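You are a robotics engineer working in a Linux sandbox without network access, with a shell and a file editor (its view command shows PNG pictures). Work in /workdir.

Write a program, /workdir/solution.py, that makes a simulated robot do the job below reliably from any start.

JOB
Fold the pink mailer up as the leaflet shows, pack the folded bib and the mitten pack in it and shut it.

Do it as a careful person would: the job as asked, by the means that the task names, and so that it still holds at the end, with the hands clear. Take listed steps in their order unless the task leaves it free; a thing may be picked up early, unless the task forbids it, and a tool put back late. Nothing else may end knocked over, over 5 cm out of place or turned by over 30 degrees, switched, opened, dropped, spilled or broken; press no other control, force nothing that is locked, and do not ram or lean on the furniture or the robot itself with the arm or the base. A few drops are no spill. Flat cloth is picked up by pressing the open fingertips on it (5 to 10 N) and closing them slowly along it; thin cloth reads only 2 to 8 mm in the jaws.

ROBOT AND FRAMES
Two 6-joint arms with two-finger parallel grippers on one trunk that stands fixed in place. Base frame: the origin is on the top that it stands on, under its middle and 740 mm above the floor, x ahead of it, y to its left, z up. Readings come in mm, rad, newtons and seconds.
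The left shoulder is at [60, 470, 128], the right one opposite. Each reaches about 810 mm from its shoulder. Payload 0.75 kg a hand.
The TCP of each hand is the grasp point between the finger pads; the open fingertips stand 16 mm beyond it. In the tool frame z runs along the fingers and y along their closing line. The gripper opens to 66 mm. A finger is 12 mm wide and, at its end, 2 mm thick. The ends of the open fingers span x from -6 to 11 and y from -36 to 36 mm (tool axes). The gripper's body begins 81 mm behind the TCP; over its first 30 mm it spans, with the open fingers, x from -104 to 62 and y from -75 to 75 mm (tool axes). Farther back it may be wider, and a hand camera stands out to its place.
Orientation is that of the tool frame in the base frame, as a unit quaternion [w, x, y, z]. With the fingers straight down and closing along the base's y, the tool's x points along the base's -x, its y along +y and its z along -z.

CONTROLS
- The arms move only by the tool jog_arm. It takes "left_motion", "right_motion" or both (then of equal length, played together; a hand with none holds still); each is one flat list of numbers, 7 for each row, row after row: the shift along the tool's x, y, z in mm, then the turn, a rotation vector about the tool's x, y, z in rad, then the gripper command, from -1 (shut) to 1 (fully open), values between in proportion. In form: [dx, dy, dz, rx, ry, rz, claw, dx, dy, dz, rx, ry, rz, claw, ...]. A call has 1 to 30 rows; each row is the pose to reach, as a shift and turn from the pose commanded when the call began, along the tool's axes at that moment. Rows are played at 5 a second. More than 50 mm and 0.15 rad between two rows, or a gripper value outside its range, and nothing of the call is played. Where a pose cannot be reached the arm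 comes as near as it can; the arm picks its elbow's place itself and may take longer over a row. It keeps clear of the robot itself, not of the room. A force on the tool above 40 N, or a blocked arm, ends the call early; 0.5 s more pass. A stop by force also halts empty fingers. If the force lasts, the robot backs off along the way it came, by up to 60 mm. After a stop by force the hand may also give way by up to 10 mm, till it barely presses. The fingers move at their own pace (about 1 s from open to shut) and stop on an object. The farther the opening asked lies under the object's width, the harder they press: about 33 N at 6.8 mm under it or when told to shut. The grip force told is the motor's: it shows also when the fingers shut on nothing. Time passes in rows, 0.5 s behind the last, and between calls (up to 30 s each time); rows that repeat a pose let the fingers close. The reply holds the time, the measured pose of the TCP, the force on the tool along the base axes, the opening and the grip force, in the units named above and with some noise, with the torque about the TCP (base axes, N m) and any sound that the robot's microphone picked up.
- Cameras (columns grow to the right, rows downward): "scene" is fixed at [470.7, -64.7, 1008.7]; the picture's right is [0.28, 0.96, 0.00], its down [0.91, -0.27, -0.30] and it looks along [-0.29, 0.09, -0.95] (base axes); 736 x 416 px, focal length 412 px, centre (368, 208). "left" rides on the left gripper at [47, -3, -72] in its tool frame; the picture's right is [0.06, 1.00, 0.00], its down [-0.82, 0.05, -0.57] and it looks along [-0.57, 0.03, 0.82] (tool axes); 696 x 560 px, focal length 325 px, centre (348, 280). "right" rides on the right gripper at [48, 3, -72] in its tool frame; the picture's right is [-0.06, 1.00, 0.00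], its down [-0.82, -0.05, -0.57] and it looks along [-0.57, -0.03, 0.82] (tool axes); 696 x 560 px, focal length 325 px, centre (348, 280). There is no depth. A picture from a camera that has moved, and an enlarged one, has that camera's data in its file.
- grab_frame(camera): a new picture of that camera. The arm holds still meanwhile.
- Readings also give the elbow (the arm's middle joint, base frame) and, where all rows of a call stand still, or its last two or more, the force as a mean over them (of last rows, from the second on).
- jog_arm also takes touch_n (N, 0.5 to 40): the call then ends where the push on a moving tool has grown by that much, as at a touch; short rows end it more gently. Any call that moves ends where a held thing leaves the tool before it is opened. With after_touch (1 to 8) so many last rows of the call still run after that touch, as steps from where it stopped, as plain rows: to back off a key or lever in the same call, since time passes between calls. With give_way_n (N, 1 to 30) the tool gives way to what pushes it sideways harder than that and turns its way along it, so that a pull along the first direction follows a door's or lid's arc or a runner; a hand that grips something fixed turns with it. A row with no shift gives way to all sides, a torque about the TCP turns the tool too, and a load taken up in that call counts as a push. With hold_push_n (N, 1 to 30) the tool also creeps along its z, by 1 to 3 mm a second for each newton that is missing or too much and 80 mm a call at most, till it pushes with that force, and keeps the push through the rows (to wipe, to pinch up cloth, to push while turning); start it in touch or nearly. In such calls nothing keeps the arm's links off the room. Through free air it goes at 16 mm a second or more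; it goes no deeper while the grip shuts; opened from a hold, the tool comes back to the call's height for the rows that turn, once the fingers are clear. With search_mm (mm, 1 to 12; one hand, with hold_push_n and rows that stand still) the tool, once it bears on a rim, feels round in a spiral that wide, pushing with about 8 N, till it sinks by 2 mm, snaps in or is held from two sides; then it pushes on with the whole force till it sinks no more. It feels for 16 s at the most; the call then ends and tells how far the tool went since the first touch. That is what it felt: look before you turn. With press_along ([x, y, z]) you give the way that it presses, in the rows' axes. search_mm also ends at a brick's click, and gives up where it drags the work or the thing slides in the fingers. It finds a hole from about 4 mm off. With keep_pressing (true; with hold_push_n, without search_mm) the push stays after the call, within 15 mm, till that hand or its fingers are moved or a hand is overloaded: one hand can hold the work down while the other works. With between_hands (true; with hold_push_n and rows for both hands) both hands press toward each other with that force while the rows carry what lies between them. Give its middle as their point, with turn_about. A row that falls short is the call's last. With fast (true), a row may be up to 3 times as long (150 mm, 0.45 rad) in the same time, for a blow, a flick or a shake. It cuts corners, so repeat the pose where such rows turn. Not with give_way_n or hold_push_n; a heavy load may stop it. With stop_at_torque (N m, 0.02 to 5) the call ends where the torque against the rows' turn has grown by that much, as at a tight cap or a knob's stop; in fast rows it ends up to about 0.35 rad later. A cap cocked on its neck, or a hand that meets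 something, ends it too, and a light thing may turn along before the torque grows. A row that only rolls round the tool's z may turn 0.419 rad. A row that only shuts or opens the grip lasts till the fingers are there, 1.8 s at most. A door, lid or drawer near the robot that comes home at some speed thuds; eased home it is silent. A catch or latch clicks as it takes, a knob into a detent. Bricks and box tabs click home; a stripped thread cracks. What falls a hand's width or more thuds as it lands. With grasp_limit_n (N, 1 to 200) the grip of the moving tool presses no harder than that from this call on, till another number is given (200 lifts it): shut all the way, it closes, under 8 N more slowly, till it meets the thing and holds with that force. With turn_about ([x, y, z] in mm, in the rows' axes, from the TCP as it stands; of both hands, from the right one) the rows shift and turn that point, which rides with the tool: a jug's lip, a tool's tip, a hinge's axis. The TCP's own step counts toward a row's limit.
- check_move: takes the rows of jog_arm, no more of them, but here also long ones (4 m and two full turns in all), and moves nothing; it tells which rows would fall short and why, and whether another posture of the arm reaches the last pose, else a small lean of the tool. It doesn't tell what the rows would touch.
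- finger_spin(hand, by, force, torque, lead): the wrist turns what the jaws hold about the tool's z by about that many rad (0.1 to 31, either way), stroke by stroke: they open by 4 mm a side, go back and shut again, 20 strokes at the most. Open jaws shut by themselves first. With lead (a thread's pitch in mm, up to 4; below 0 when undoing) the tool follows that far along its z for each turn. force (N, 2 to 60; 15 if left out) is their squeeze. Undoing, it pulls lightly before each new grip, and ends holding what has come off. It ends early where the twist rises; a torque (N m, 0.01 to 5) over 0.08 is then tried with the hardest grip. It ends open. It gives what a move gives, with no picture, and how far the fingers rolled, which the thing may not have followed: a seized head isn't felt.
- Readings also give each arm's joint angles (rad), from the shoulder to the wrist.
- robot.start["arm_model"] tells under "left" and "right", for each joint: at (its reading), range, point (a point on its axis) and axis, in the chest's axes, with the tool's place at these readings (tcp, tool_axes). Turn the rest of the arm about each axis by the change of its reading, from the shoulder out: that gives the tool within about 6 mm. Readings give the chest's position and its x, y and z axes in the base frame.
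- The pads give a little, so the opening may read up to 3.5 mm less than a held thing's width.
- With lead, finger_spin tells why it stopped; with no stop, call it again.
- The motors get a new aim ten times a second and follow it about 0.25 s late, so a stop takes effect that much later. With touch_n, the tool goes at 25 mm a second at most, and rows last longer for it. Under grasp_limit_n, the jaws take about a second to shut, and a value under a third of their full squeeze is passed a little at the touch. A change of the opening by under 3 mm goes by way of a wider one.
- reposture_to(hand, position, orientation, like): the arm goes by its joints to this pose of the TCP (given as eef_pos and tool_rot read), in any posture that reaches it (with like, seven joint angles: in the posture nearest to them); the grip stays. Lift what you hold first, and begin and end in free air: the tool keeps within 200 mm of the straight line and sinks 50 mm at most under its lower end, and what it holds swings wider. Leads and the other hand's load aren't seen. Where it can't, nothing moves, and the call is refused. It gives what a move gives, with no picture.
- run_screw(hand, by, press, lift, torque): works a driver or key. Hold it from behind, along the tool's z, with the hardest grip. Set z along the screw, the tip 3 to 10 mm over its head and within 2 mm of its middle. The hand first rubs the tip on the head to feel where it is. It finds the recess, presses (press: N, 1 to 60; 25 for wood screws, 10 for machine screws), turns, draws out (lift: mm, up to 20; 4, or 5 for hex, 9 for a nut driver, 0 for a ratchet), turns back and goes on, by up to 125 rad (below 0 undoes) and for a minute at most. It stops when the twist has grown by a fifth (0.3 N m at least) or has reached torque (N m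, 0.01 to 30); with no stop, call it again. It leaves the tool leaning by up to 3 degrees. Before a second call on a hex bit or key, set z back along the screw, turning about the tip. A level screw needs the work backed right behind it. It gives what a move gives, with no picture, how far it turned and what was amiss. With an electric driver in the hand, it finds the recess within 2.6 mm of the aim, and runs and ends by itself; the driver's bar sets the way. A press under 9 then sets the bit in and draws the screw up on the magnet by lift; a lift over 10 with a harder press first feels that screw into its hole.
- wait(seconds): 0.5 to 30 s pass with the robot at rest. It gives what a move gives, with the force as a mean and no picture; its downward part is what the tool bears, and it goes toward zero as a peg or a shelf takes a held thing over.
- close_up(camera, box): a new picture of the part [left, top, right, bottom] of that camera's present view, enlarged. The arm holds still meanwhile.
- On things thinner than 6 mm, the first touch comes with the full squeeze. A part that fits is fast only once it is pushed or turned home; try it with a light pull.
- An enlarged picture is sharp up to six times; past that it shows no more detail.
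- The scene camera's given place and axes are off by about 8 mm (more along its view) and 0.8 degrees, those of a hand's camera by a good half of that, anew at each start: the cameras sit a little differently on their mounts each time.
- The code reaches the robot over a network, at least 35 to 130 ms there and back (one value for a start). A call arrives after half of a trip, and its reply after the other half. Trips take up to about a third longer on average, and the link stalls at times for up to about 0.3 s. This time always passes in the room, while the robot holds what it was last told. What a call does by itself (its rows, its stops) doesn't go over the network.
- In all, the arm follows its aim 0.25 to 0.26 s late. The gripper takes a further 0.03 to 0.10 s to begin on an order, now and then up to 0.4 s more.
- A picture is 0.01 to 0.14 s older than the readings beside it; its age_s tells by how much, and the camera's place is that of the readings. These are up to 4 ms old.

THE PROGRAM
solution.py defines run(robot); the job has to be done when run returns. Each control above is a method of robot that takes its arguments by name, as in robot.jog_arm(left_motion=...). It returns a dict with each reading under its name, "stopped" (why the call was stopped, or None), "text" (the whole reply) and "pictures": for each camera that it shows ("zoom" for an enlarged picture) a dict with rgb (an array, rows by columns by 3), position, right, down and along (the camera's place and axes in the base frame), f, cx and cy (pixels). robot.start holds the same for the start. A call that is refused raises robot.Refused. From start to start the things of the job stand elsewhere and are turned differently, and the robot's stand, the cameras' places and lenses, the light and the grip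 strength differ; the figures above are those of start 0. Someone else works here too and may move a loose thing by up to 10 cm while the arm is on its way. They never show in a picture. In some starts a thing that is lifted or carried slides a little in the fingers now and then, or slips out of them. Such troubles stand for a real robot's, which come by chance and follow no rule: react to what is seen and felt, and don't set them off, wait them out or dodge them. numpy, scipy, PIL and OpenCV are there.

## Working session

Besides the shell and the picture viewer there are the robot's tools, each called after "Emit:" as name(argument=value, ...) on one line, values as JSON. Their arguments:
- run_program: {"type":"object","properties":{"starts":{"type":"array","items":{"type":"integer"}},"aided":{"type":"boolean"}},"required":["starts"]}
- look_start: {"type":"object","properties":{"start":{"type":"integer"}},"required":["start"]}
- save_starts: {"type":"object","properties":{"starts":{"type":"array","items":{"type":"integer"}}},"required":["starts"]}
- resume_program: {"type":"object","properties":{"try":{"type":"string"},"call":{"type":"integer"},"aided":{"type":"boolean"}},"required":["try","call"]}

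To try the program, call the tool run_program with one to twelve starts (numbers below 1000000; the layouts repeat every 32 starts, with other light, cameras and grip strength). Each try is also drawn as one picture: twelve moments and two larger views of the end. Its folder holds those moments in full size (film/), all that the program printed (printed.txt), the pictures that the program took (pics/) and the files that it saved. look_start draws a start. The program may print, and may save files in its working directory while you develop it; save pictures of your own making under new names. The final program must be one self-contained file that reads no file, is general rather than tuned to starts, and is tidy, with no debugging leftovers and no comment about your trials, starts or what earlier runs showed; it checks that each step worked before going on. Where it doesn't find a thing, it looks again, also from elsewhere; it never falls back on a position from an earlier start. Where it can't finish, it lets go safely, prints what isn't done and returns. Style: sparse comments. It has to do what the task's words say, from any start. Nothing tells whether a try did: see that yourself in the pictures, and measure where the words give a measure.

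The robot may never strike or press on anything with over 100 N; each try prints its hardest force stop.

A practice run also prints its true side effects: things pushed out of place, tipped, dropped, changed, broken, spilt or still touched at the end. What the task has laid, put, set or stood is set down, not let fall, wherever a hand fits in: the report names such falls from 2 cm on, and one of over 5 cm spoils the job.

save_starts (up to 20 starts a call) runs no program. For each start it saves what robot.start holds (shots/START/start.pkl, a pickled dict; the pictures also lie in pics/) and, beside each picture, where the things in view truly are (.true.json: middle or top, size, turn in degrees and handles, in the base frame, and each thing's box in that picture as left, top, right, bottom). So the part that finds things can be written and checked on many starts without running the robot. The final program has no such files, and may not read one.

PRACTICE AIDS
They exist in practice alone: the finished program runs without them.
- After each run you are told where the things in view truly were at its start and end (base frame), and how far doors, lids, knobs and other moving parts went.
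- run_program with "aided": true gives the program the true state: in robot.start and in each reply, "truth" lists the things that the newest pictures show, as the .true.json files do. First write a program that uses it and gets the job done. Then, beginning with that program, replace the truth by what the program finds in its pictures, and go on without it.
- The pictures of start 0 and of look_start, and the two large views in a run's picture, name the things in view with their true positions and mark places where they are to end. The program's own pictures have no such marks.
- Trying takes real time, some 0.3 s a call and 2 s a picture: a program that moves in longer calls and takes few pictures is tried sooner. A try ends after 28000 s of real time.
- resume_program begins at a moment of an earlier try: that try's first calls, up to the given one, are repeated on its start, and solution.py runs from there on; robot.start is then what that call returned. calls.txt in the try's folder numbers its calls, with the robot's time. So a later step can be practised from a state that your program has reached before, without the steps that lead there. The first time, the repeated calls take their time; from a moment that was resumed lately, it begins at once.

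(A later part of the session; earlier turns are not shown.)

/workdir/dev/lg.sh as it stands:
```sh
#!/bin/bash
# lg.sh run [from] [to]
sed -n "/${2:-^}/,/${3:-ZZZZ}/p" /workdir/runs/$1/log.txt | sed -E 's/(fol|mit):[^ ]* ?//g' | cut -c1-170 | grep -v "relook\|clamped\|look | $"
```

Emit:
run_program(starts=[4,5,7,11,12,17,14,15,16], aided=true)

```text
start 4: the program ran to its end; ended at 1103 s after 414 calls; force stops 0; side effects: none; picture: runs/057_start4/film.png
truly, at the start (base frame, mm): pink mailer middle [192.0, -13.0, 2.0], turned 92.0 degrees; folded bib middle [209.0, -343.0, 9.0], turned 83.0 degrees; pink mailer inside top [188.0, -13.0, 3.0], turned 92.0 degrees; mitten pack middle [263.0, 398.0, 9.0], turned 37.0 degrees; pink mailer left front ear middle [280.0, -119.0, 2.0], turned to -0.0 degrees (shut 90.0, open 0.0); pink mailer front wall middle [277.0, -10.0, 2.0], turned to 0.0 degrees (shut 90.0, open 0.0); pink mailer left outer wall middle [197.0, -133.0, 2.0], turned to -0.0 degrees (shut 90.0, open 0.0); pink mailer left wall top middle [198.0, -168.0, 2.0], turned to 0.0 degrees (shut 90.0, open 0.0); pink mailer left inner wall middle [199.0, -202.0, 2.0], turned to 0.0 degrees (shut 90.0, open 0.0); pink mailer right front ear middle [272.0, 99.0, 2.0], turned to -0.0 degrees (shut 90.0, open 0.0); pink mailer right wall top middle [186.0, 141.0, 2.0], turned to 0.0 degrees (shut 90.0, open 0.0); pink mailer right outer wall middle [188.0, 107.0, 2.0], turned to -0.0 degrees (shut 90.0, open 0.0); pink mailer right inner wall middle [185.0, 176.0, 2.0], turned to 0.0 degrees (shut 90.0, open 0.0); pink mailer left back ear middle [112.0, -125.0, 2.0], turned to 0.0 degrees (shut 90.0, open 0.0); pink mailer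 back wall middle [107.0, -17.0, 2.0], turned to -0.0 degrees (shut 90.0, open 0.0); pink mailer right back ear middle [104.0, 92.0, 2.0], turned to 0.0 degrees (shut 90.0, open 0.0)
truly, at the end (base frame, mm): pink mailer middle [235.0, 22.0, 2.0], turned 96.0 degrees; folded bib middle [231.0, 20.0, 12.0], turned 96.0 degrees; pink mailer inside top [231.0, 22.0, 3.0], turned 96.0 degrees; mitten pack middle [225.0, 21.0, 29.0], turned -83.0 degrees; pink mailer right wall top middle [226.0, 107.0, 65.0], turned to 83.6 degrees (shut 90.0, open 0.0); pink mailer right outer wall middle [225.0, 110.0, 33.0], turned to 89.6 degrees (shut 90.0, open 0.0); pink mailer right inner wall middle [226.0, 103.0, 34.0], turned to 95.7 degrees (shut 90.0, open 0.0); pink mailer right lid wing middle [226.0, 97.0, 39.0], turned to 94.1 degrees (shut 90.0, open 0.0); pink mailer left wall top middle [245.0, -63.0, 65.0], turned to 83.8 degrees (shut 90.0, open 0.0); pink mailer left outer wall middle [245.0, -66.0, 33.0], turned to 89.6 degrees (shut 90.0, open 0.0); pink mailer left front ear middle [275.0, -59.0, 32.0], turned to 89.5 degrees (shut 90.0, open 0.0); pink mailer left inner wall middle [244.0, -59.0, 34.0], turned to 95.6 degrees (shut 90.0, open 0.0); pink mailer left back ear middle [215.0, -66.0, 31.0], turned to 89.5 degrees (shut 90.0, open 0.0); pink mailer left lid wing middle [242.0, -53.0, 39.0], turned to 93.9 degrees (shut 90.0, open 0.0); pink mailer lid middle [235.0, 22.0, 62.0], turned to 91.2 degrees (shut 90.0, open 0.0); pink mailer front wall middle [289.0, 28.0, 33.0], turned to 89.1 degrees (shut 90.0, open 0.0)
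truly, parts that move: pink mailer left front ear turns from 90 (shut) to 0 (open) degrees: -0 at the start, -28.6 to 160.8 on the way, 89.5 at the end; pink mailer front wall turns from 90 (shut) to 0 (open) degrees: 0 at the start, 0 to 146.6 on the way, 89.1 at the end; pink mailer left outer wall turns from 90 (shut) to 0 (open) degrees: -0 at the start, -0 to 90.4 on the way, 89.6 at the end; pink mailer left wall top turns from 90 (shut) to 0 (open) degrees: 0 at the start, 0 to 83.8 on the way, 83.8 at the end; pink mailer left inner wall turns from 90 (shut) to 0 (open) degrees: 0 at the start, -0.1 to 103 on the way, 95.6 at the end; pink mailer right front ear turns from 90 (shut) to 0 (open) degrees: -0 at the start, -22.7 to 160.1 on the way, 89.6 at the end; pink mailer right wall top turns from 90 (shut) to 0 (open) degrees: 0 at the start, 0 to 85.6 on the way, 83.6 at the end; pink mailer right outer wall turns from 90 (shut) to 0 (open) degrees: -0 at the start, -0 to 91.8 on the way, 89.6 at the end

start 5: the program ran to its end; ended at 1116 s after 430 calls; force stops 0; side effects: none; picture: runs/057_start5/film.png
truly, at the start (base frame, mm): pink mailer middle [201.0, 48.0, 2.0], turned 120.0 degrees; folded bib middle [50.0, -290.0, 9.0], turned -80.0 degrees; pink mailer inside top [198.0, 46.0, 3.0], turned 120.0 degrees; mitten pack middle [41.0, 321.0, 9.0], turned 176.0 degrees; pink mailer left front ear middle [329.0, -3.0, 2.0], turned to -0.0 degrees (shut 90.0, open 0.0); pink mailer left wall top middle [279.0, -86.0, 2.0], turned to 0.0 degrees (shut 90.0, open 0.0); pink mailer left outer wall middle [262.0, -55.0, 2.0], turned to -0.0 degrees (shut 90.0, open 0.0); pink mailer left inner wall middle [296.0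, -115.0, 2.0], turned to 0.0 degrees (shut 90.0, open 0.0); pink mailer front wall middle [275.0, 91.0, 2.0], turned to 0.0 degrees (shut 90.0, open 0.0); pink mailer left back ear middle [183.0, -88.0, 2.0], turned to 0.0 degrees (shut 90.0, open 0.0); pink mailer back wall middle [127.0, 5.0, 2.0], turned to -0.0 degrees (shut 90.0, open 0.0); pink mailer right front ear middle [219.0, 185.0, 2.0], turned to -0.0 degrees (shut 90.0, open 0.0); pink mailer left lid wing middle [105.0, -123.0, 2.0], turned to 0.0 degrees (shut 90.0, open 0.0); pink mailer right outer wall middle [141.0, 152.0, 2.0], turned to -0.0 degrees (shut 90.0, open 0.0); pink mailer lid middle [55.0, -37.0, 2.0], turned to -0.0 degrees (shut 90.0, open 0.0); pink mailer right back ear middle [74.0, 100.0, 2.0], turned to 0.0 degrees (shut 90.0, open 0.0)
truly, at the end (base frame, mm): pink mailer middle [239.0, 21.0, 2.0], turned 97.0 degrees; folded bib middle [232.0, 20.0, 12.0], turned -84.0 degrees; pink mailer inside top [235.0, 20.0, 3.0], turned 97.0 degrees; mitten pack middle [228.0, 18.0, 29.0], turned 97.0 degrees; pink mailer right wall top middle [229.0, 105.0, 65.0], turned to 85.3 degrees (shut 90.0, open 0.0); pink mailer right front ear middle [260.0, 109.0, 32.0], turned to 89.5 degrees (shut 90.0, open 0.0); pink mailer right outer wall middle [229.0, 109.0, 33.0], turned to 89.6 degrees (shut 90.0, open 0.0); pink mailer right inner wall middle [230.0, 101.0, 34.0], turned to 94.0 degrees (shut 90.0, open 0.0); pink mailer right lid wing middle [229.0, 96.0, 39.0], turned to 93.2 degrees (shut 90.0, open 0.0); pink mailer left wall top middle [249.0, -64.0, 65.0], turned to 83.4 degrees (shut 90.0, open 0.0); pink mailer left outer wall middle [249.0, -67.0, 33.0], turned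 to 89.6 degrees (shut 90.0, open 0.0); pink mailer left front ear middle [279.0, -61.0, 32.0], turned to 89.5 degrees (shut 90.0, open 0.0); pink mailer left inner wall middle [248.0, -60.0, 34.0], turned to 95.9 degrees (shut 90.0, open 0.0); pink mailer left back ear middle [219.0, -67.0, 31.0], turned to 89.5 degrees (shut 90.0, open 0.0); pink mailer left lid wing middle [247.0, -54.0, 39.0], turned to 94.2 degrees (shut 90.0, open 0.0); pink mailer lid middle [239.0, 21.0, 62.0], turned to 91.3 degrees (shut 90.0, open 0.0)
truly, parts that move: pink mailer left front ear turns from 90 (shut) to 0 (open) degrees: -0 at the start, -23.3 to 161.2 on the way, 89.5 at the end; pink mailer left wall top turns from 90 (shut) to 0 (open) degrees: 0 at the start, -0.2 to 83.5 on the way, 83.4 at the end; pink mailer left outer wall turns from 90 (shut) to 0 (open) degrees: -0 at the start, -0 to 90.4 on the way, 89.6 at the end; pink mailer left inner wall turns from 90 (shut) to 0 (open) degrees: 0 at the start, -0.3 to 107.4 on the way, 95.9 at the end; pink mailer front wall turns from 90 (shut) to 0 (open) degrees: 0 at the start, 0 to 146.8 on the way, 89.1 at the end; pink mailer left back ear turns from 90 (shut) to 0 (open) degrees: 0 at the start, -31.5 to 164.4 on the way, 89.5 at the end; pink mailer back wall turns from 90 (shut) to 0 (open) degrees: -0 at the start, -1.4 to 149 on the way, 91.2 at the end; pink mailer right front ear turns from 90 (shut) to 0 (open) degrees: -0 at the start, -29.4 to 163.6 on the way, 89.5 at the end

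start 7: the program ran to its end; ended at 1122 s after 411 calls; force stops 0; side effects: none; picture: runs/057_start7/film.png
truly, at the start (base frame, mm): pink mailer middle [219.0, -74.0, 2.0], turned 71.0 degrees; folded bib middle [219.0, -421.0, 9.0], turned 17.0 degrees; pink mailer inside top [216.0, -73.0, 3.0], turned 71.0 degrees; mitten pack middle [94.0, 300.0, 9.0], turned -83.0 degrees; pink mailer right outer wall middle [259.0, 39.0, 2.0], turned to -0.0 degrees (shut 90.0, open 0.0); pink mailer right front ear middle [335.0, 1.0, 2.0], turned to -0.0 degrees (shut 90.0, open 0.0); pink mailer right wall top middle [270.0, 72.0, 2.0], turned to 0.0 degrees (shut 90.0, open 0.0); pink mailer right inner wall middle [282.0, 105.0, 2.0], turned to 0.0 degrees (shut 90.0, open 0.0); pink mailer right back ear middle [176.0, 56.0, 2.0], turned to 0.0 degrees (shut 90.0, open 0.0); pink mailer front wall middle [300.0, -102.0, 2.0], turned to 0.0 degrees (shut 90.0, open 0.0); pink mailer back wall middle [138.0, -46.0, 2.0], turned to -0.0 degrees (shut 90.0, open 0.0); pink mailer right lid wing middle [92.0, 77.0, 2.0], turned to 0.0 degrees (shut 90.0, open 0.0); pink mailer left front ear middle [263.0, -204.0, 2.0], turned to -0.0 degrees (shut 90.0, open 0.0); pink mailer lid middle [59.0, -18.0, 2.0], turned to -0.0 degrees (shut 90.0, open 0.0); pink mailer left outer wall middle [180.0, -187.0, 2.0], turned to -0.0 degrees (shut 90.0, open 0.0); pink mailer left back ear middle [104.0, -149.0, 2.0], turned to 0.0 degrees (shut 90.0, open 0.0)
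truly, at the end (base frame, mm): pink mailer middle [235.0, 22.0, 2.0], turned 96.0 degrees; folded bib middle [225.0, 18.0, 12.0], turned 95.0 degrees; pink mailer inside top [231.0, 21.0, 3.0], turned 96.0 degrees; mitten pack middle [219.0, 18.0, 29.0], turned -84.0 degrees; pink mailer right wall top middle [226.0, 106.0, 65.0], turned to 88.5 degrees (shut 90.0, open 0.0); pink mailer right outer wall middle [226.0, 110.0, 33.0], turned to 89.6 degrees (shut 90.0, open 0.0); pink mailer right inner wall middle [227.0, 103.0, 34.0], turned to 90.8 degrees (shut 90.0, open 0.0); pink mailer right lid wing middle [226.0, 97.0, 39.0], turned to 94.1 degrees (shut 90.0, open 0.0); pink mailer left wall top middle [244.0, -63.0, 65.0], turned to 82.7 degrees (shut 90.0, open 0.0); pink mailer left outer wall middle [244.0, -66.0, 33.0], turned to 89.6 degrees (shut 90.0, open 0.0); pink mailer left front ear middle [274.0, -60.0, 32.0], turned to 89.5 degrees (shut 90.0, open 0.0); pink mailer left inner wall middle [243.0, -59.0, 34.0], turned to 96.6 degrees (shut 90.0, open 0.0); pink mailer left back ear middle [214.0, -66.0, 31.0], turned to 89.5 degrees (shut 90.0, open 0.0); pink mailer left lid wing middle [241.0, -54.0, 39.0], turned to 93.7 degrees (shut 90.0, open 0.0); pink mailer lid middle [235.0, 22.0, 62.0], turned to 91.3 degrees (shut 90.0, open 0.0); pink mailer front wall middle [289.0, 27.0, 33.0], turned to 89.1 degrees (shut 90.0, open 0.0)
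truly, parts that move: pink mailer right outer wall turns from 90 (shut) to 0 (open) degrees: -0 at the start, -0 to 91.5 on the way, 89.6 at the end; pink mailer right front ear turns from 90 (shut) to 0 (open) degrees: -0 at the start, -25.6 to 161.6 on the way, 89.9 at the end; pink mailer right wall top turns from 90 (shut) to 0 (open) degrees: 0 at the start, 0 to 89.9 on the way, 88.5 at the end; pink mailer right inner wall turns from 90 (shut) to 0 (open) degrees: 0 at the start, 0 to 110.1 on the way, 90.8 at the end; pink mailer right back ear turns from 90 (shut) to 0 (open) degrees: 0 at the start, -32.3 to 161.7 on the way, 89.9 at the end; pink mailer front wall turns from 90 (shut) to 0 (open) degrees: 0 at the start, 0 to 147.6 on the way, 89.1 at the end; pink mailer back wall turns from 90 (shut) to 0 (open) degrees: -0 at the start, -1.5 to 149.2 on the way, 91.2 at the end; pink mailer right lid wing turns from 90 (shut) to 0 (open) degrees: 0 at the start, 0 to 160.5 on the way, 94.1 at the end

start 11: the program ran to its end; ended at 1196 s after 432 calls; force stops 0; side effects: none; picture: runs/057_start11/film.png
truly, at the start (base frame, mm): pink mailer middle [176.0, -59.0, 2.0], turned 114.0 degrees; folded bib middle [170.0, -341.0, 9.0], turned -89.0 degrees; pink mailer inside top [172.0, -61.0, 3.0], turned 114.0 degrees; mitten pack middle [227.0, 347.0, 9.0], turned 75.0 degrees; pink mailer right front ear middle [209.0, 74.0, 2.0], turned to -0.0 degrees (shut 90.0, open 0.0); pink mailer front wall middle [254.0, -25.0, 2.0], turned to 0.0 degrees (shut 90.0, open 0.0); pink mailer left front ear middle [296.0, -125.0, 2.0], turned to -0.0 degrees (shut 90.0, open 0.0); pink mailer left wall top middle [238.0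, -201.0, 2.0], turned to 0.0 degrees (shut 90.0, open 0.0); pink mailer left inner wall middle [252.0, -232.0, 2.0], turned to 0.0 degrees (shut 90.0, open 0.0); pink mailer left outer wall middle [224.0, -169.0, 2.0], turned to -0.0 degrees (shut 90.0, open 0.0); pink mailer right outer wall middle [127.0, 51.0, 2.0], turned to -0.0 degrees (shut 90.0, open 0.0); pink mailer right wall top middle [113.0, 83.0, 2.0], turned to 0.0 degrees (shut 90.0, open 0.0); pink mailer right inner wall middle [100.0, 114.0, 2.0], turned to 0.0 degrees (shut 90.0, open 0.0); pink mailer left back ear middle [142.0, -193.0, 2.0], turned to 0.0 degrees (shut 90.0, open 0.0); pink mailer right back ear middle [55.0, 7.0, 2.0], turned to 0.0 degrees (shut 90.0, open 0.0); pink mailer back wall middle [97.0, -94.0, 2.0], turned to -0.0 degrees (shut 90.0, open 0.0)
truly, at the end (base frame, mm): pink mailer middle [238.0, 27.0, 2.0], turned 97.0 degrees; folded bib middle [228.0, 22.0, 12.0], turned -83.0 degrees; pink mailer inside top [234.0, 27.0, 3.0], turned 97.0 degrees; mitten pack middle [225.0, 27.0, 29.0], turned 97.0 degrees; pink mailer right wall top middle [228.0, 112.0, 65.0], turned to 84.6 degrees (shut 90.0, open 0.0); pink mailer right front ear middle [258.0, 116.0, 32.0], turned to 89.5 degrees (shut 90.0, open 0.0); pink mailer right outer wall middle [227.0, 115.0, 33.0], turned to 89.6 degrees (shut 90.0, open 0.0); pink mailer right inner wall middle [228.0, 108.0, 34.0], turned to 94.7 degrees (shut 90.0, open 0.0); pink mailer right lid wing middle [228.0, 102.0, 39.0], turned to 93.2 degrees (shut 90.0, open 0.0); pink mailer left wall top middle [249.0, -57.0, 65.0], turned to 84.1 degrees (shut 90.0, open 0.0); pink mailer left outer wall middle [249.0,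 -60.0, 33.0], turned to 89.6 degrees (shut 90.0, open 0.0); pink mailer left front ear middle [279.0, -53.0, 32.0], turned to 89.5 degrees (shut 90.0, open 0.0); pink mailer left inner wall middle [248.0, -53.0, 34.0], turned to 95.2 degrees (shut 90.0, open 0.0); pink mailer left back ear middle [219.0, -61.0, 31.0], turned to 89.5 degrees (shut 90.0, open 0.0); pink mailer left lid wing middle [247.0, -48.0, 39.0], turned to 92.9 degrees (shut 90.0, open 0.0); pink mailer lid middle [238.0, 27.0, 62.0], turned to 91.3 degrees (shut 90.0, open 0.0)
truly, parts that move: pink mailer right front ear turns from 90 (shut) to 0 (open) degrees: -0 at the start, -29.6 to 162.1 on the way, 89.5 at the end; pink mailer front wall turns from 90 (shut) to 0 (open) degrees: 0 at the start, 0 to 147 on the way, 89.1 at the end; pink mailer left front ear turns from 90 (shut) to 0 (open) degrees: -0 at the start, -24 to 159.8 on the way, 89.5 at the end; pink mailer left wall top turns from 90 (shut) to 0 (open) degrees: 0 at the start, 0 to 87 on the way, 84.1 at the end; pink mailer left inner wall turns from 90 (shut) to 0 (open) degrees: 0 at the start, 0 to 108.3 on the way, 95.2 at the end; pink mailer left outer wall turns from 90 (shut) to 0 (open) degrees: -0 at the start, -0 to 90.4 on the way, 89.6 at the end; pink mailer right outer wall turns from 90 (shut) to 0 (open) degrees: -0 at the start, -0 to 91.5 on the way, 89.6 at the end; pink mailer right wall top turns from 90 (shut) to 0 (open) degrees: 0 at the start, 0 to 85.1 on the way, 84.6 at the end

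start 12: the program ran to its end; ended at 1128 s after 409 calls; force stops 0; side effects: none; picture: runs/057_start12/film.png
truly, at the start (base frame, mm): pink mailer middle [159.0, -60.0, 2.0], turned 93.0 degrees; folded bib middle [27.0, -299.0, 9.0], turned -50.0 degrees; pink mailer inside top [155.0, -60.0, 3.0], turned 93.0 degrees; mitten pack middle [84.0, 269.0, 9.0], turned 18.0 degrees; pink mailer right front ear middle [237.0, 53.0, 2.0], turned to -0.0 degrees (shut 90.0, open 0.0); pink mailer front wall middle [244.0, -56.0, 2.0], turned to 0.0 degrees (shut 90.0, open 0.0); pink mailer right outer wall middle [153.0, 60.0, 2.0], turned to -0.0 degrees (shut 90.0, open 0.0); pink mailer right wall top middle [151.0, 94.0, 2.0], turned to 0.0 degrees (shut 90.0, open 0.0); pink mailer right inner wall middle [149.0, 129.0, 2.0], turned to 0.0 degrees (shut 90.0, open 0.0); pink mailer left front ear middle [249.0, -164.0, 2.0], turned to -0.0 degrees (shut 90.0, open 0.0); pink mailer left inner wall middle [169.0, -249.0, 2.0], turned to 0.0 degrees (shut 90.0, open 0.0); pink mailer left wall top middle [167.0, -215.0, 2.0], turned to 0.0 degrees (shut 90.0, open 0.0); pink mailer right back ear middle [69.0, 44.0, 2.0], turned to 0.0 degrees (shut 90.0, open 0.0); pink mailer left outer wall middle [166.0, -180.0, 2.0], turned to -0.0 degrees (shut 90.0, open 0.0); pink mailer back wall middle [74.0, -65.0, 2.0], turned to -0.0 degrees (shut 90.0, open 0.0); pink mailer left back ear middle [81.0, -173.0, 2.0], turned to 0.0 degrees (shut 90.0, open 0.0)
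truly, at the end (base frame, mm): pink mailer middle [235.0, 23.0, 2.0], turned 96.0 degrees; folded bib middle [226.0, 19.0, 12.0], turned -85.0 degrees; pink mailer inside top [231.0, 23.0, 3.0], turned 96.0 degrees; mitten pack middle [220.0, 21.0, 29.0], turned 97.0 degrees; pink mailer right wall top middle [226.0, 108.0, 65.0], turned to 84.4 degrees (shut 90.0, open 0.0); pink mailer right front ear middle [257.0, 111.0, 32.0], turned to 89.9 degrees (shut 90.0, open 0.0); pink mailer right outer wall middle [226.0, 111.0, 33.0], turned to 89.6 degrees (shut 90.0, open 0.0); pink mailer right inner wall middle [227.0, 104.0, 34.0], turned to 94.9 degrees (shut 90.0, open 0.0); pink mailer right lid wing middle [226.0, 99.0, 39.0], turned to 92.4 degrees (shut 90.0, open 0.0); pink mailer left wall top middle [244.0, -61.0, 65.0], turned to 83.6 degrees (shut 90.0, open 0.0); pink mailer left outer wall middle [244.0, -65.0, 33.0], turned to 89.6 degrees (shut 90.0, open 0.0); pink mailer left front ear middle [274.0, -58.0, 32.0], turned to 89.5 degrees (shut 90.0, open 0.0); pink mailer left inner wall middle [243.0, -58.0, 34.0], turned to 95.7 degrees (shut 90.0, open 0.0); pink mailer left back ear middle [214.0, -64.0, 31.0], turned to 89.5 degrees (shut 90.0, open 0.0); pink mailer left lid wing middle [242.0, -52.0, 39.0], turned to 92.8 degrees (shut 90.0, open 0.0); pink mailer lid middle [235.0, 23.0, 62.0], turned to 91.3 degrees (shut 90.0, open 0.0)
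truly, parts that move: pink mailer right front ear turns from 90 (shut) to 0 (open) degrees: -0 at the start, -21.2 to 159.7 on the way, 89.9 at the end; pink mailer front wall turns from 90 (shut) to 0 (open) degrees: 0 at the start, -0.7 to 146 on the way, 89.1 at the end; pink mailer right outer wall turns from 90 (shut) to 0 (open) degrees: -0 at the start, -0.1 to 91.4 on the way, 89.6 at the end; pink mailer right wall top turns from 90 (shut) to 0 (open) degrees: 0 at the start, 0 to 85 on the way, 84.4 at the end; pink mailer right inner wall turns from 90 (shut) to 0 (open) degrees: 0 at the start, -0.1 to 110.1 on the way, 94.9 at the end; pink mailer left front ear turns from 90 (shut) to 0 (open) degrees: -0 at the start, -27.8 to 161 on the way, 89.5 at the end; pink mailer left inner wall turns from 90 (shut) to 0 (open) degrees: 0 at the start, 0 to 109.5 on the way, 95.7 at the end; pink mailer left wall top turns from 90 (shut) to 0 (open) degrees: 0 at the start, 0 to 85.7 on the way, 83.6 at the end

start 17: the program ran to its end; ended at 1084 s after 413 calls; force stops 0; side effects: none; picture: runs/057_start17/film.png
truly, at the start (base frame, mm): pink mailer middle [217.0, 59.0, 2.0], turned 88.0 degrees; folded bib middle [209.0, -383.0, 9.0], turned 91.0 degrees; pink mailer left front ear middle [297.0, -52.0, 2.0], turned to -0.0 degrees (shut 90.0, open 0.0); pink mailer right front ear middle [305.0, 165.0, 2.0], turned to -0.0 degrees (shut 90.0, open 0.0); pink mailer left wall top middle [211.0, -96.0, 2.0], turned to 0.0 degrees (shut 90.0, open 0.0); pink mailer left inner wall middle [210.0, -130.0, 2.0], turned to 0.0 degrees (shut 90.0, open 0.0); pink mailer left outer wall middle [212.0, -61.0, 2.0], turned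 to -0.0 degrees (shut 90.0, open 0.0); pink mailer right wall top middle [222.0, 214.0, 2.0], turned to 0.0 degrees (shut 90.0, open 0.0); pink mailer right outer wall middle [221.0, 179.0, 2.0], turned to -0.0 degrees (shut 90.0, open 0.0); pink mailer right inner wall middle [223.0, 248.0, 2.0], turned to 0.0 degrees (shut 90.0, open 0.0); pink mailer front wall middle [302.0, 56.0, 2.0], turned to 0.0 degrees (shut 90.0, open 0.0); pink mailer left back ear middle [129.0, -46.0, 2.0], turned to 0.0 degrees (shut 90.0, open 0.0); pink mailer back wall middle [131.0, 62.0, 2.0], turned to -0.0 degrees (shut 90.0, open 0.0); pink mailer left lid wing middle [44.0, -35.0, 2.0], turned to 0.0 degrees (shut 90.0, open 0.0); pink mailer right lid wing middle [51.0, 165.0, 2.0], turned to 0.0 degrees (shut 90.0, open 0.0); pink mailer lid middle [47.0, 65.0, 2.0], turned to -0.0 degrees (shut 90.0, open 0.0)
truly, at the end (base frame, mm): pink mailer middle [234.0, 20.0, 2.0], turned 96.0 degrees; folded bib middle [226.0, 11.0, 12.0], turned 96.0 degrees; pink mailer inside top [230.0, 19.0, 3.0], turned 96.0 degrees; mitten pack middle [225.0, 19.0, 29.0], turned -83.0 degrees; pink mailer right wall top middle [225.0, 105.0, 65.0], turned to 88.6 degrees (shut 90.0, open 0.0); pink mailer right outer wall middle [225.0, 108.0, 33.0], turned to 89.6 degrees (shut 90.0, open 0.0); pink mailer right inner wall middle [226.0, 101.0, 34.0], turned to 90.8 degrees (shut 90.0, open 0.0); pink mailer left wall top middle [243.0, -65.0, 65.0], turned to 81.7 degrees (shut 90.0, open 0.0); pink mailer left outer wall middle [244.0, -68.0, 33.0], turned to 89.6 degrees (shut 90.0, open 0.0); pink mailer left front ear middle [274.0, -62.0, 32.0], turned to 89.5 degrees (shut 90.0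, open 0.0); pink mailer left inner wall middle [243.0, -61.0, 35.0], turned to 97.6 degrees (shut 90.0, open 0.0); pink mailer left back ear middle [214.0, -68.0, 31.0], turned to 89.5 degrees (shut 90.0, open 0.0); pink mailer left lid wing middle [241.0, -55.0, 39.0], turned to 93.5 degrees (shut 90.0, open 0.0); pink mailer lid middle [234.0, 20.0, 62.0], turned to 91.4 degrees (shut 90.0, open 0.0); pink mailer front wall middle [288.0, 26.0, 33.0], turned to 89.2 degrees (shut 90.0, open 0.0); pink mailer tuck flap middle [285.0, 25.0, 32.0], turned to 88.2 degrees (shut 90.0, open 0.0)
truly, parts that move: pink mailer left front ear turns from 90 (shut) to 0 (open) degrees: -0 at the start, -24.2 to 160.8 on the way, 89.5 at the end; pink mailer right front ear turns from 90 (shut) to 0 (open) degrees: -0 at the start, -29.2 to 161.3 on the way, 89.7 at the end; pink mailer left wall top turns from 90 (shut) to 0 (open) degrees: 0 at the start, 0 to 86.6 on the way, 81.7 at the end; pink mailer left inner wall turns from 90 (shut) to 0 (open) degrees: 0 at the start, -0.1 to 109.4 on the way, 97.6 at the end; pink mailer left outer wall turns from 90 (shut) to 0 (open) degrees: -0 at the start, -0 to 90.5 on the way, 89.6 at the end; pink mailer right wall top turns from 90 (shut) to 0 (open) degrees: 0 at the start, 0 to 90.4 on the way, 88.6 at the end; pink mailer right outer wall turns from 90 (shut) to 0 (open) degrees: -0 at the start, -0 to 91.8 on the way, 89.6 at the end; pink mailer right inner wall turns from 90 (shut) to 0 (open) degrees: 0 at the start, 0 to 110.2 on the way, 90.8 at the end

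start 14: the program ran to its end; ended at 1126 s after 426 calls; force stops 0; side effects: none; picture: runs/057_start14/film.png
truly, at the start (base frame, mm): pink mailer middle [150.0, 59.0, 2.0], turned 117.0 degrees; folded bib middle [194.0, -278.0, 9.0], turned 87.0 degrees; pink mailer inside top [146.0, 57.0, 3.0], turned 117.0 degrees; mitten pack middle [163.0, 290.0, 9.0], turned -37.0 degrees; pink mailer left front ear middle [274.0, -1.0, 2.0], turned to -0.0 degrees (shut 90.0, open 0.0); pink mailer left wall top middle [219.0, -79.0, 2.0], turned to 0.0 degrees (shut 90.0, open 0.0); pink mailer left inner wall middle [234.0, -110.0, 2.0], turned to 0.0 degrees (shut 90.0, open 0.0); pink mailer left outer wall middle [203.0, -48.0, 2.0], turned to -0.0 degrees (shut 90.0, open 0.0); pink mailer front wall middle [226.0, 97.0, 2.0], turned to 0.0 degrees (shut 90.0, open 0.0); pink mailer left back ear middle [123.0, -76.0, 2.0], turned to 0.0 degrees (shut 90.0, open 0.0); pink mailer right front ear middle [176.0, 194.0, 2.0], turned to -0.0 degrees (shut 90.0, open 0.0); pink mailer back wall middle [73.0, 21.0, 2.0], turned to -0.0 degrees (shut 90.0, open 0.0); pink mailer right outer wall middle [96.0, 166.0, 2.0], turned to -0.0 degrees (shut 90.0, open 0.0); pink mailer right wall top middle [81.0, 198.0, 2.0], turned to 0.0 degrees (shut 90.0, open 0.0); pink mailer right inner wall middle [65.0, 228.0, 2.0], turned to 0.0 degrees (shut 90.0, open 0.0); pink mailer left lid wing middle [43.0, -106.0, 2.0], turned to 0.0 degrees (shut 90.0, open 0.0)
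truly, at the end (base frame, mm): pink mailer middle [55.0, 105.0, 2.0], turned 124.0 degrees; folded bib middle [53.0, 96.0, 12.0], turned 125.0 degrees; mitten pack middle [48.0, 96.0, 29.0], turned -55.0 degrees; pink mailer tuck flap middle [74.0, 117.0, 151.0], turned to 76.1 degrees (shut 90.0, open 0.0); pink mailer front wall middle [100.0, 135.0, 33.0], turned to 90.9 degrees (shut 90.0, open 0.0); pink mailer right lid wing middle [6.0, 163.0, 101.0], turned to 92.1 degrees (shut 90.0, open 0.0); pink mailer right wall top middle [7.0, 175.0, 65.0], turned to 86.1 degrees (shut 90.0, open 0.0); pink mailer right outer wall middle [5.0, 178.0, 33.0], turned to 89.6 degrees (shut 90.0, open 0.0); pink mailer right inner wall middle [9.0, 172.0, 34.0], turned to 93.3 degrees (shut 90.0, open 0.0); pink mailer lid middle [32.0, 88.0, 111.0], turned to 25.8 degrees (shut 90.0, open 0.0); pink mailer left lid wing middle [91.0, 39.0, 101.0], turned to 95.8 degrees (shut 90.0, open 0.0); pink mailer left front ear middle [128.0, 51.0, 31.0], turned to 89.5 degrees (shut 90.0, open 0.0)
truly, parts that move: pink mailer left front ear turns from 90 (shut) to 0 (open) degrees: -0 at the start, -18.8 to 156.8 on the way, 89.5 at the end; pink mailer left wall top turns from 90 (shut) to 0 (open) degrees: 0 at the start, 0 to 83.7 on the way, 83.4 at the end; pink mailer left inner wall turns from 90 (shut) to 0 (open) degrees: 0 at the start, 0 to 108.8 on the way, 95.9 at the end; pink mailer left outer wall turns from 90 (shut) to 0 (open) degrees: -0 at the start, -0.1 to 90.4 on the way, 89.6 at the end; pink mailer front wall turns from 90 (shut) to 0 (open) degrees: 0 at the start, 0 to 145.1 on the way, 90.9 at the end; pink mailer left back ear turns from 90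 (shut) to 0 (open) degrees: 0 at the start, -27.8 to 164.6 on the way, 89.5 at the end; pink mailer right front ear turns from 90 (shut) to 0 (open) degrees: -0 at the start, -26.2 to 160 on the way, 89.5 at the end; pink mailer back wall turns from 90 (shut) to 0 (open) degrees: -0 at the start, -1.4 to 147.9 on the way, 91.2 at the end

start 15: the program ran to its end; ended at 1151 s after 429 calls; force stops 1, the hardest at 42 N; side effects: none; picture: runs/057_start15/film.png
truly, at the start (base frame, mm): pink mailer middle [172.0, 68.0, 2.0], turned 121.0 degrees; folded bib middle [102.0, -304.0, 9.0], turned -60.0 degrees; pink mailer inside top [169.0, 66.0, 3.0], turned 121.0 degrees; mitten pack middle [288.0, 310.0, 9.0], turned -11.0 degrees; pink mailer left front ear middle [300.0, 18.0, 2.0], turned to -0.0 degrees (shut 90.0, open 0.0); pink mailer left inner wall middle [269.0, -94.0, 2.0], turned to 0.0 degrees (shut 90.0, open 0.0); pink mailer left wall top middle [252.0, -64.0, 2.0], turned to 0.0 degrees (shut 90.0, open 0.0); pink mailer left outer wall middle [234.0, -35.0, 2.0], turned to -0.0 degrees (shut 90.0, open 0.0); pink mailer front wall middle [246.0, 112.0, 2.0], turned to 0.0 degrees (shut 90.0, open 0.0); pink mailer left back ear middle [156.0, -68.0, 2.0], turned to 0.0 degrees (shut 90.0, open 0.0); pink mailer right front ear middle [189.0, 205.0, 2.0], turned to -0.0 degrees (shut 90.0, open 0.0); pink mailer back wall middle [99.0, 25.0, 2.0], turned to -0.0 degrees (shut 90.0, open 0.0); pink mailer left lid wing middle [78.0, -105.0, 2.0], turned to 0.0 degrees (shut 90.0, open 0.0); pink mailer right outer wall middle [111.0, 171.0, 2.0], turned to -0.0 degrees (shut 90.0, open 0.0); pink mailer right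 wall top middle [93.0, 201.0, 2.0], turned to 0.0 degrees (shut 90.0, open 0.0); pink mailer lid middle [27.0, -19.0, 2.0], turned to -0.0 degrees (shut 90.0, open 0.0)
truly, at the end (base frame, mm): pink mailer middle [231.0, 22.0, 2.0], turned 97.0 degrees; folded bib middle [222.0, 17.0, 12.0], turned -85.0 degrees; pink mailer inside top [227.0, 21.0, 3.0], turned 97.0 degrees; mitten pack middle [221.0, 21.0, 29.0], turned -83.0 degrees; pink mailer right wall top middle [221.0, 106.0, 65.0], turned to 84.9 degrees (shut 90.0, open 0.0); pink mailer right front ear middle [252.0, 110.0, 32.0], turned to 89.5 degrees (shut 90.0, open 0.0); pink mailer right outer wall middle [221.0, 110.0, 33.0], turned to 89.6 degrees (shut 90.0, open 0.0); pink mailer right inner wall middle [222.0, 103.0, 34.0], turned to 94.4 degrees (shut 90.0, open 0.0); pink mailer right lid wing middle [221.0, 97.0, 39.0], turned to 92.8 degrees (shut 90.0, open 0.0); pink mailer left wall top middle [241.0, -63.0, 65.0], turned to 83.4 degrees (shut 90.0, open 0.0); pink mailer left outer wall middle [241.0, -66.0, 33.0], turned to 89.6 degrees (shut 90.0, open 0.0); pink mailer left front ear middle [271.0, -59.0, 32.0], turned to 89.5 degrees (shut 90.0, open 0.0); pink mailer left inner wall middle [241.0, -59.0, 34.0], turned to 95.9 degrees (shut 90.0, open 0.0); pink mailer left back ear middle [212.0, -66.0, 31.0], turned to 89.5 degrees (shut 90.0, open 0.0); pink mailer left lid wing middle [239.0, -53.0, 39.0], turned to 94.6 degrees (shut 90.0, open 0.0); pink mailer lid middle [231.0, 22.0, 62.0], turned to 91.3 degrees (shut 90.0, open 0.0)
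truly, parts that move: pink mailer left front ear turns from 90 (shut) to 0 (open) degrees: -0 at the start, -25.3 to 159.5 on the way, 89.5 at the end; pink mailer left inner wall turns from 90 (shut) to 0 (open) degrees: 0 at the start, -0.2 to 108.8 on the way, 95.9 at the end; pink mailer left wall top turns from 90 (shut) to 0 (open) degrees: 0 at the start, 0 to 83.7 on the way, 83.4 at the end; pink mailer left outer wall turns from 90 (shut) to 0 (open) degrees: -0 at the start, -0 to 90.4 on the way, 89.6 at the end; pink mailer front wall turns from 90 (shut) to 0 (open) degrees: 0 at the start, 0 to 147.5 on the way, 89.1 at the end; pink mailer left back ear turns from 90 (shut) to 0 (open) degrees: 0 at the start, -33.1 to 159 on the way, 89.5 at the end; pink mailer right front ear turns from 90 (shut) to 0 (open) degrees: -0 at the start, -30.8 to 158.5 on the way, 89.5 at the end; pink mailer back wall turns from 90 (shut) to 0 (open) degrees: -0 at the start, -1.2 to 149.4 on the way, 91.2 at the end

start 16: the program ran to its end; ended at 1094 s after 401 calls; force stops 0; side effects: none; picture: runs/057_start16/film.png
truly, at the start (base frame, mm): pink mailer middle [171.0, -91.0, 2.0], turned 75.0 degrees; folded bib middle [251.0, -381.0, 9.0], turned -84.0 degrees; pink mailer inside top [168.0, -90.0, 3.0], turned 75.0 degrees; mitten pack middle [306.0, 248.0, 9.0], turned -78.0 degrees; pink mailer right front ear middle [281.0, -8.0, 2.0], turned to -0.0 degrees (shut 90.0, open 0.0); pink mailer right outer wall middle [203.0, 25.0, 2.0], turned to -0.0 degrees (shut 90.0, open 0.0); pink mailer right wall top middle [212.0, 58.0, 2.0], turned to 0.0 degrees (shut 90.0, open 0.0); pink mailer right inner wall middle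 [221.0, 91.0, 2.0], turned to 0.0 degrees (shut 90.0, open 0.0); pink mailer front wall middle [254.0, -113.0, 2.0], turned to 0.0 degrees (shut 90.0, open 0.0); pink mailer left front ear middle [224.0, -218.0, 2.0], turned to -0.0 degrees (shut 90.0, open 0.0); pink mailer back wall middle [89.0, -69.0, 2.0], turned to -0.0 degrees (shut 90.0, open 0.0); pink mailer left outer wall middle [140.0, -207.0, 2.0], turned to -0.0 degrees (shut 90.0, open 0.0); pink mailer left wall top middle [131.0, -241.0, 2.0], turned to 0.0 degrees (shut 90.0, open 0.0); pink mailer left inner wall middle [122.0, -274.0, 2.0], turned to 0.0 degrees (shut 90.0, open 0.0); pink mailer right lid wing middle [34.0, 50.0, 2.0], turned to 0.0 degrees (shut 90.0, open 0.0); pink mailer lid middle [8.0, -47.0, 2.0], turned to -0.0 degrees (shut 90.0, open 0.0)
truly, at the end (base frame, mm): pink mailer middle [232.0, 25.0, 2.0], turned 96.0 degrees; folded bib middle [222.0, 22.0, 12.0], turned -84.0 degrees; pink mailer inside top [228.0, 25.0, 3.0], turned 96.0 degrees; mitten pack middle [221.0, 24.0, 29.0], turned -84.0 degrees; pink mailer right wall top middle [223.0, 110.0, 65.0], turned to 85.4 degrees (shut 90.0, open 0.0); pink mailer right front ear middle [253.0, 113.0, 32.0], turned to 89.5 degrees (shut 90.0, open 0.0); pink mailer right outer wall middle [222.0, 113.0, 33.0], turned to 89.6 degrees (shut 90.0, open 0.0); pink mailer right inner wall middle [223.0, 106.0, 34.0], turned to 94.0 degrees (shut 90.0, open 0.0); pink mailer right lid wing middle [223.0, 100.0, 39.0], turned to 93.4 degrees (shut 90.0, open 0.0); pink mailer left wall top middle [241.0, -60.0, 65.0], turned to 83.7 degrees (shut 90.0, open 0.0); pink mailer left outer wall middle [242.0, -63.0, 33.0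], turned to 89.6 degrees (shut 90.0, open 0.0); pink mailer left front ear middle [272.0, -56.0, 32.0], turned to 89.5 degrees (shut 90.0, open 0.0); pink mailer left inner wall middle [241.0, -56.0, 34.0], turned to 95.6 degrees (shut 90.0, open 0.0); pink mailer left back ear middle [212.0, -63.0, 31.0], turned to 89.5 degrees (shut 90.0, open 0.0); pink mailer left lid wing middle [239.0, -50.0, 39.0], turned to 93.8 degrees (shut 90.0, open 0.0); pink mailer lid middle [232.0, 25.0, 62.0], turned to 91.3 degrees (shut 90.0, open 0.0)
truly, parts that move: pink mailer right front ear turns from 90 (shut) to 0 (open) degrees: -0 at the start, -24 to 160.9 on the way, 89.5 at the end; pink mailer right outer wall turns from 90 (shut) to 0 (open) degrees: -0 at the start, -0 to 90.4 on the way, 89.6 at the end; pink mailer right wall top turns from 90 (shut) to 0 (open) degrees: 0 at the start, -0.3 to 85.5 on the way, 85.4 at the end; pink mailer right inner wall turns from 90 (shut) to 0 (open) degrees: 0 at the start, -0.3 to 107.1 on the way, 94 at the end; pink mailer front wall turns from 90 (shut) to 0 (open) degrees: 0 at the start, -0.3 to 147 on the way, 89.2 at the end; pink mailer left front ear turns from 90 (shut) to 0 (open) degrees: -0 at the start, -30.1 to 161.6 on the way, 89.5 at the end; pink mailer back wall turns from 90 (shut) to 0 (open) degrees: -0 at the start, -1.1 to 149.4 on the way, 91.2 at the end; pink mailer left outer wall turns from 90 (shut) to 0 (open) degrees: -0 at the start, -0 to 90.5 on the way, 89.6 at the end
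```

```bash
cd /workdir; for s in 4 5 7 11 12 17 14 15 16; do echo "-- $s"; dev/lg.sh 057_start$s | grep -E "ERR|!|STOP.*(force|block)|^[a-zA-Z]|\([2-9]\) |withdr|TIGHT.* -?[0-5]\.[0-9],[0-9.]* \|" | grep -v "ears (2)\|aside (2)\|^start" | sed -E 's/\|.*//' | cut -c1-150; done
```

```text
-- 4
#141 look x1 213,0,-7 ag0.98  !lbe0/-16 
#152 look x1 211,-2,-5 ag0.98 lfe=92 !lbe0/-16 
#413 look x1 231,23,7 ag0.99 lid=89 flap=107 !flap107/88 
The mailer is packed and shut.
-- 5
#164 look x1 215,1,6 ag0.98  !rbe0/-16 
#175 look x1 213,2,5 ag0.99 rfe=97 !rbe0/-16 
#283 look x1 214,1,5 ag0.99 ro=33 rt=5 ri=18 !ri18/1 
#308 look x1 215,4,6 ag0.97 lo=95 lt=86 li=93 ro=86 rt=86 ri=94 ERR -1.3,3.0,-1.3 
#427 look x1 233,24,7 ag0.97 lid=91 flap=96 ERR -0.1,2.5,0.1 
The mailer is packed and shut.
-- 7
#141 look x1 211,-2,-7 ag0.98  !lbe0/-16 
#152 look x1 209,-5,-6 ag0.98 lfe=92 !lbe0/-16 
#292 look x1 209,5,6 ag0.99 lo=89 lt=86 li=94 ro=90 rt=85 ri=94 ERR -3.7,-0.7,0.3 
#309 look x2 201,3,7 ag0.98  ERR -8.8,-3.0,0.1 
#325 look x1 203,4,6 ag0.99  ERR -4.9,-1.8,0.1 
#359 look x1 227,-24,-7 ag0.98 flap=52 lw=92 ERR -5.2,-0.9,0.1 
#364 look x1 225,23,6 ag0.98  ERR -4.2,-0.6,0.1 
#408 look x1 229,21,6 ag0.98 lid=78 flap=99 ERR -3.9,-1.4,0.1 
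The mailer is packed and shut.
-- 11
#150 look x1 212,4,6 ag0.97  !rbe0/-16 
#161 look x1 210,6,5 ag0.98 rfe=93 !rbe0/-16 
lock the left side: the inner wall jammed
#238 withdrawn l 17,166,108 e 0,1,-4 P 0,0,0 F4/12 
#241 withdrawn r 65,-53,93 e 0,-1,-1 P 0,0,0 F3/3 w30 
#246 look x1 211,-1,-6 ag0.99 lo=90 lt=54 li=40 !lt54/71 !li40/108 
== lock the left side (2) call 246 t=704
#251 look x1 213,0,-5 ag0.99  !li40/109 
#343 look x1 207,0,5 ag0.99  ERR -2.5,-0.5,-0.8 
The mailer is packed and shut.
-- 12
#303 look x1 205,1,7 ag0.99  ERR -6.5,-0.8,-0.3 
The mailer is packed and shut.
-- 17
#149 look x1 214,-1,6 ag0.97  ERR 0.4,-2.6,-0.2 !rbe0/-18 
#160 look x1 210,-1,6 ag0.96 rfe=91 ERR 0.7,-2.8,0.2 !rbe0/-18 
#196 look x1 209,-4,-5 ag0.98 lfe=91 ERR 0.7,-2.5,0.2 
#216 look x1 211,-3,-6 ag0.99 lfe=96 lbe=93 rfe=90 rbe=90 ERR 1.1,-2.8,0.2 
#228 look x1 215,-1,-6 ag0.98 lo=43 lt=1 li=3 ERR 1.0,-3.1,-0.2 
#252 look x1 211,-2,-6 ag0.99 lo=88 lt=86 li=94 ERR 0.5,-3.1,0.5 
#257 look x1 213,1,7 ag0.98  ERR 0.6,-3.1,0.2 
#264 look x1 214,-1,6 ag0.98 ro=27 rt=2 ri=3 ERR 1.2,-4.4,0.2 !ro27/44 
#264 TIGHT r 24,-223,74 e 0,0,1 P 0,0,0 F10/4 2.2,0.8 
#293 look x1 209,4,7 ag0.99 lo=88 lt=86 li=94 ro=96 rt=86 ri=94 ERR -1.2,-3.6,0.6 
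#325 look x1 208,4,8 ag0.99  ERR 0.5,-2.8,0.2 
#330 look x1 226,-22,-6 ag0.96  ERR -0.1,-3.1,0.6 
#358 look x1 231,-23,-6 ag0.99 flap=53 lw=95 ERR 1.1,-2.6,0.3 
#412 look x1 232,21,6 ag0.99 lid=90 flap=115 !flap115/88 
The mailer is packed and shut.
-- 14
#86 TIGHT l 77,118,47 e 1,1,0 P 0,0,0 F4/25 3.3,2.6 
#277 look x1 212,4,7 ag0.98 lo=92 lt=86 li=94 ro=88 rt=87 ri=93 ERR -2.3,1.6,1.2 
#294 look x2 204,4,7 ag0.98  ERR -8.6,1.0,0.7 
#310 look x1 202,1,8 ag0.98  ERR -10.2,-1.6,1.1 
#343 look x1 231,-24,-7 ag0.98 flap=56 lw=94 ERR -0.8,2.6,0.4 
#348 look x1 230,22,7 ag0.98  ERR 0.8,2.8,1.2 
#365 look x1 229,22,6 ag0.98 flap=52 rw=98 ERR -3.1,-0.1,-0.4 
#365 TIGHT l 101,369,230 e 0,2,0 P 0,0,0 F4/2 4.5,3.3 
shut the lid: the lid is caught
#387 withdrawn l 0,127,113 e -1,0,0 P 0,0,0 F4/16 w30 
#390 withdrawn r 14,4,152 e -4,1,-2 P 0,0,0 F3/3 w59 
#395 look x1 232,16,8 ag0.92 lid=2 flap=21 ERR 6.9,0.5,2.1 !flap21/76 
#397 look x1 227,17,6 ag0.99 lid=9 flap=20 !lid9/34 !flap20/76 
== crease the flap and the left wing (2) call 398 t=1062
crease the flap and the left wing: the right hand missed the card
#405 withdrawn r 54,-9,94 e 0,1,1 P 0,0,0 F1/3 w30 
#408 look x2 161,43,3 ag0.95 flap=9 lw=90 !lid11/34 !flap9/76 
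== crease the flap and the left wing (3) call 408 t=1083
crease the flap and the left wing: the right hand missed the card
#414 withdrawn r 60,-7,98 e 0,-1,1 P 0,0,0 F1/3 w30 
#417 look x2 97,78,6 ag0.98 flap=-1 lw=91 !lid16/34 !flap-1/76 
== crease the flap and the left wing (4) call 417 t=1104
crease the flap and the left wing: the right hand missed the card
#423 withdrawn r 62,-4,103 e 6,-2,1 P 0,0,0 F1/3 w30 
#426 look x2 53,106,35 ag0.99 flap=3 lw=97 !lid15/26 !flap3/76 
== crease the flap and the left wing (5) call 426 t=1126
Not done: crease the flap and the left wing, crease the flap and the right wing, shut the lid
-- 15
   STOP stopped in row 6 (left hand): the force on the tool passed its limit at 42 N (the readings are from after the stop); the commanded pose is now
raise the front wall: a hand met something
#93 withdrawn r 77,-47,65 e -1,1,-1 P 0,0,0 F4/3 w30 
== raise the front wall (2) call 101 t=207
#115 TIGHT l 77,119,48 e 0,0,-1 P 0,0,0 F5/26 5.2,9.6 
#171 look x1 213,4,6 ag0.98  !rbe0/-17 
#182 look x1 210,4,6 ag0.98 rfe=95 !rbe0/-17 
#397 TIGHT l 102,367,230 e 1,0,0 P 0,0,0 F4/4 3.1,3.0 
#428 look x1 233,25,6 ag0.99 lid=90 flap=107 !flap107/88 
The mailer is packed and shut.
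-- 16
#142 look x1 213,-1,-7 ag0.99  !lbe0/-17 
#153 look x1 210,-4,-6 ag0.98 lfe=92 !lbe0/-17 
The mailer is packed and shut.
```

```bash
cd /workdir; for s in 4 5 7 11 12 17 14 15 16; do echo "-- $s"; python3 - $s <<'E'
import re,sys
st={}; o=[]
for l in open(f'/workdir/runs/057_start{sys.argv[1]}/log.txt'):
    if 'click' in l: o.append('CL'*l.count('click'))
    if '|' not in l: continue
    for k,v in re.findall(r'(\w+)=(-?\d+)',l.split('|')[1]): st[k]=v
    m=re.match(r'#\d+ (over|home|pressed|opened|seated|lifted) ([lr])',l)
    if m and 'Llid_wing' in st and int(st['Llid_wing'])>50: break
    if m and (m[1]!='lifted'):
        s='R' if m[2]=='l' else 'L'
        if m[1]=='over': o.append('\n  ')
        o.append(f"{m[1][:3]}:{st.get(s+'top')}"+(f"(f{st.get('front')} b{st.get('back')})" if m[1] in('over','pressed') else ''))
print(' '.join(o))
E
done
```

```text
-- 4

   ove:81(f83 b82) hom:70 pre:73(f88 b91) ope:75 CLCL sea:83 
   ove:80(f90 b91) hom:72 CLCL pre:80(f90 b91) ope:80 sea:84 sea:86
-- 5

   ove:80(f82 b82) hom:71 pre:76(f85 b91) ope:76 CLCL sea:84 
   ove:81(f90 b91) hom:70 CLCL pre:82(f90 b91) ope:82 sea:84 sea:86
-- 7

   ove:79(f83 b83) hom:70 pre:74(f88 b91) ope:76 CLCL sea:84 
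   ove:82(f90 b91) hom:80 CLCL pre:81(f89 b91) ope:81 sea:82 sea:90
-- 11

   ove:81(f83 b83) hom:70 
   ove:47(f83 b83) hom:66 pre:73(f89 b86) ope:73 CLCL sea:82 
   ove:87(f90 b86) hom:70 CLCL pre:80(f88 b86) ope:81 sea:84 sea:85
-- 12

   ove:79(f82 b82) hom:70 pre:78(f89 b83) ope:78 CLCL sea:82 
   ove:86(f90 b83) hom:70 CLCL pre:80(f88 b83) ope:81 sea:84 sea:84
-- 17

   ove:81(f83 b82) hom:70 CLCL pre:80(f89 b83) ope:79 sea:82 
   ove:87(f90 b83) hom:69 CLCL pre:80(f89 b84) ope:80 sea:82 sea:90
-- 14

   ove:77(f89 b82) hom:70 CLCL pre:80(f89 b84) ope:79 sea:84 
   ove:81(f89 b83) hom:73 pre:71(f89 b84) ope:71 CLCL sea:84 sea:86
-- 15

   ove:83(f89 b83) hom:74 CLCL pre:80(f90 b84) ope:80 sea:84 
   ove:80(f90 b84) hom:70 CLCL pre:80(f90 b84) ope:80 sea:84 sea:85
-- 16

   ove:81(f89 b83) hom:75 CLCL pre:80(f90 b83) ope:80 sea:84 
   ove:81(f90 b83) hom:70 CLCL pre:81(f90 b84) ope:80 sea:84 sea:84
```

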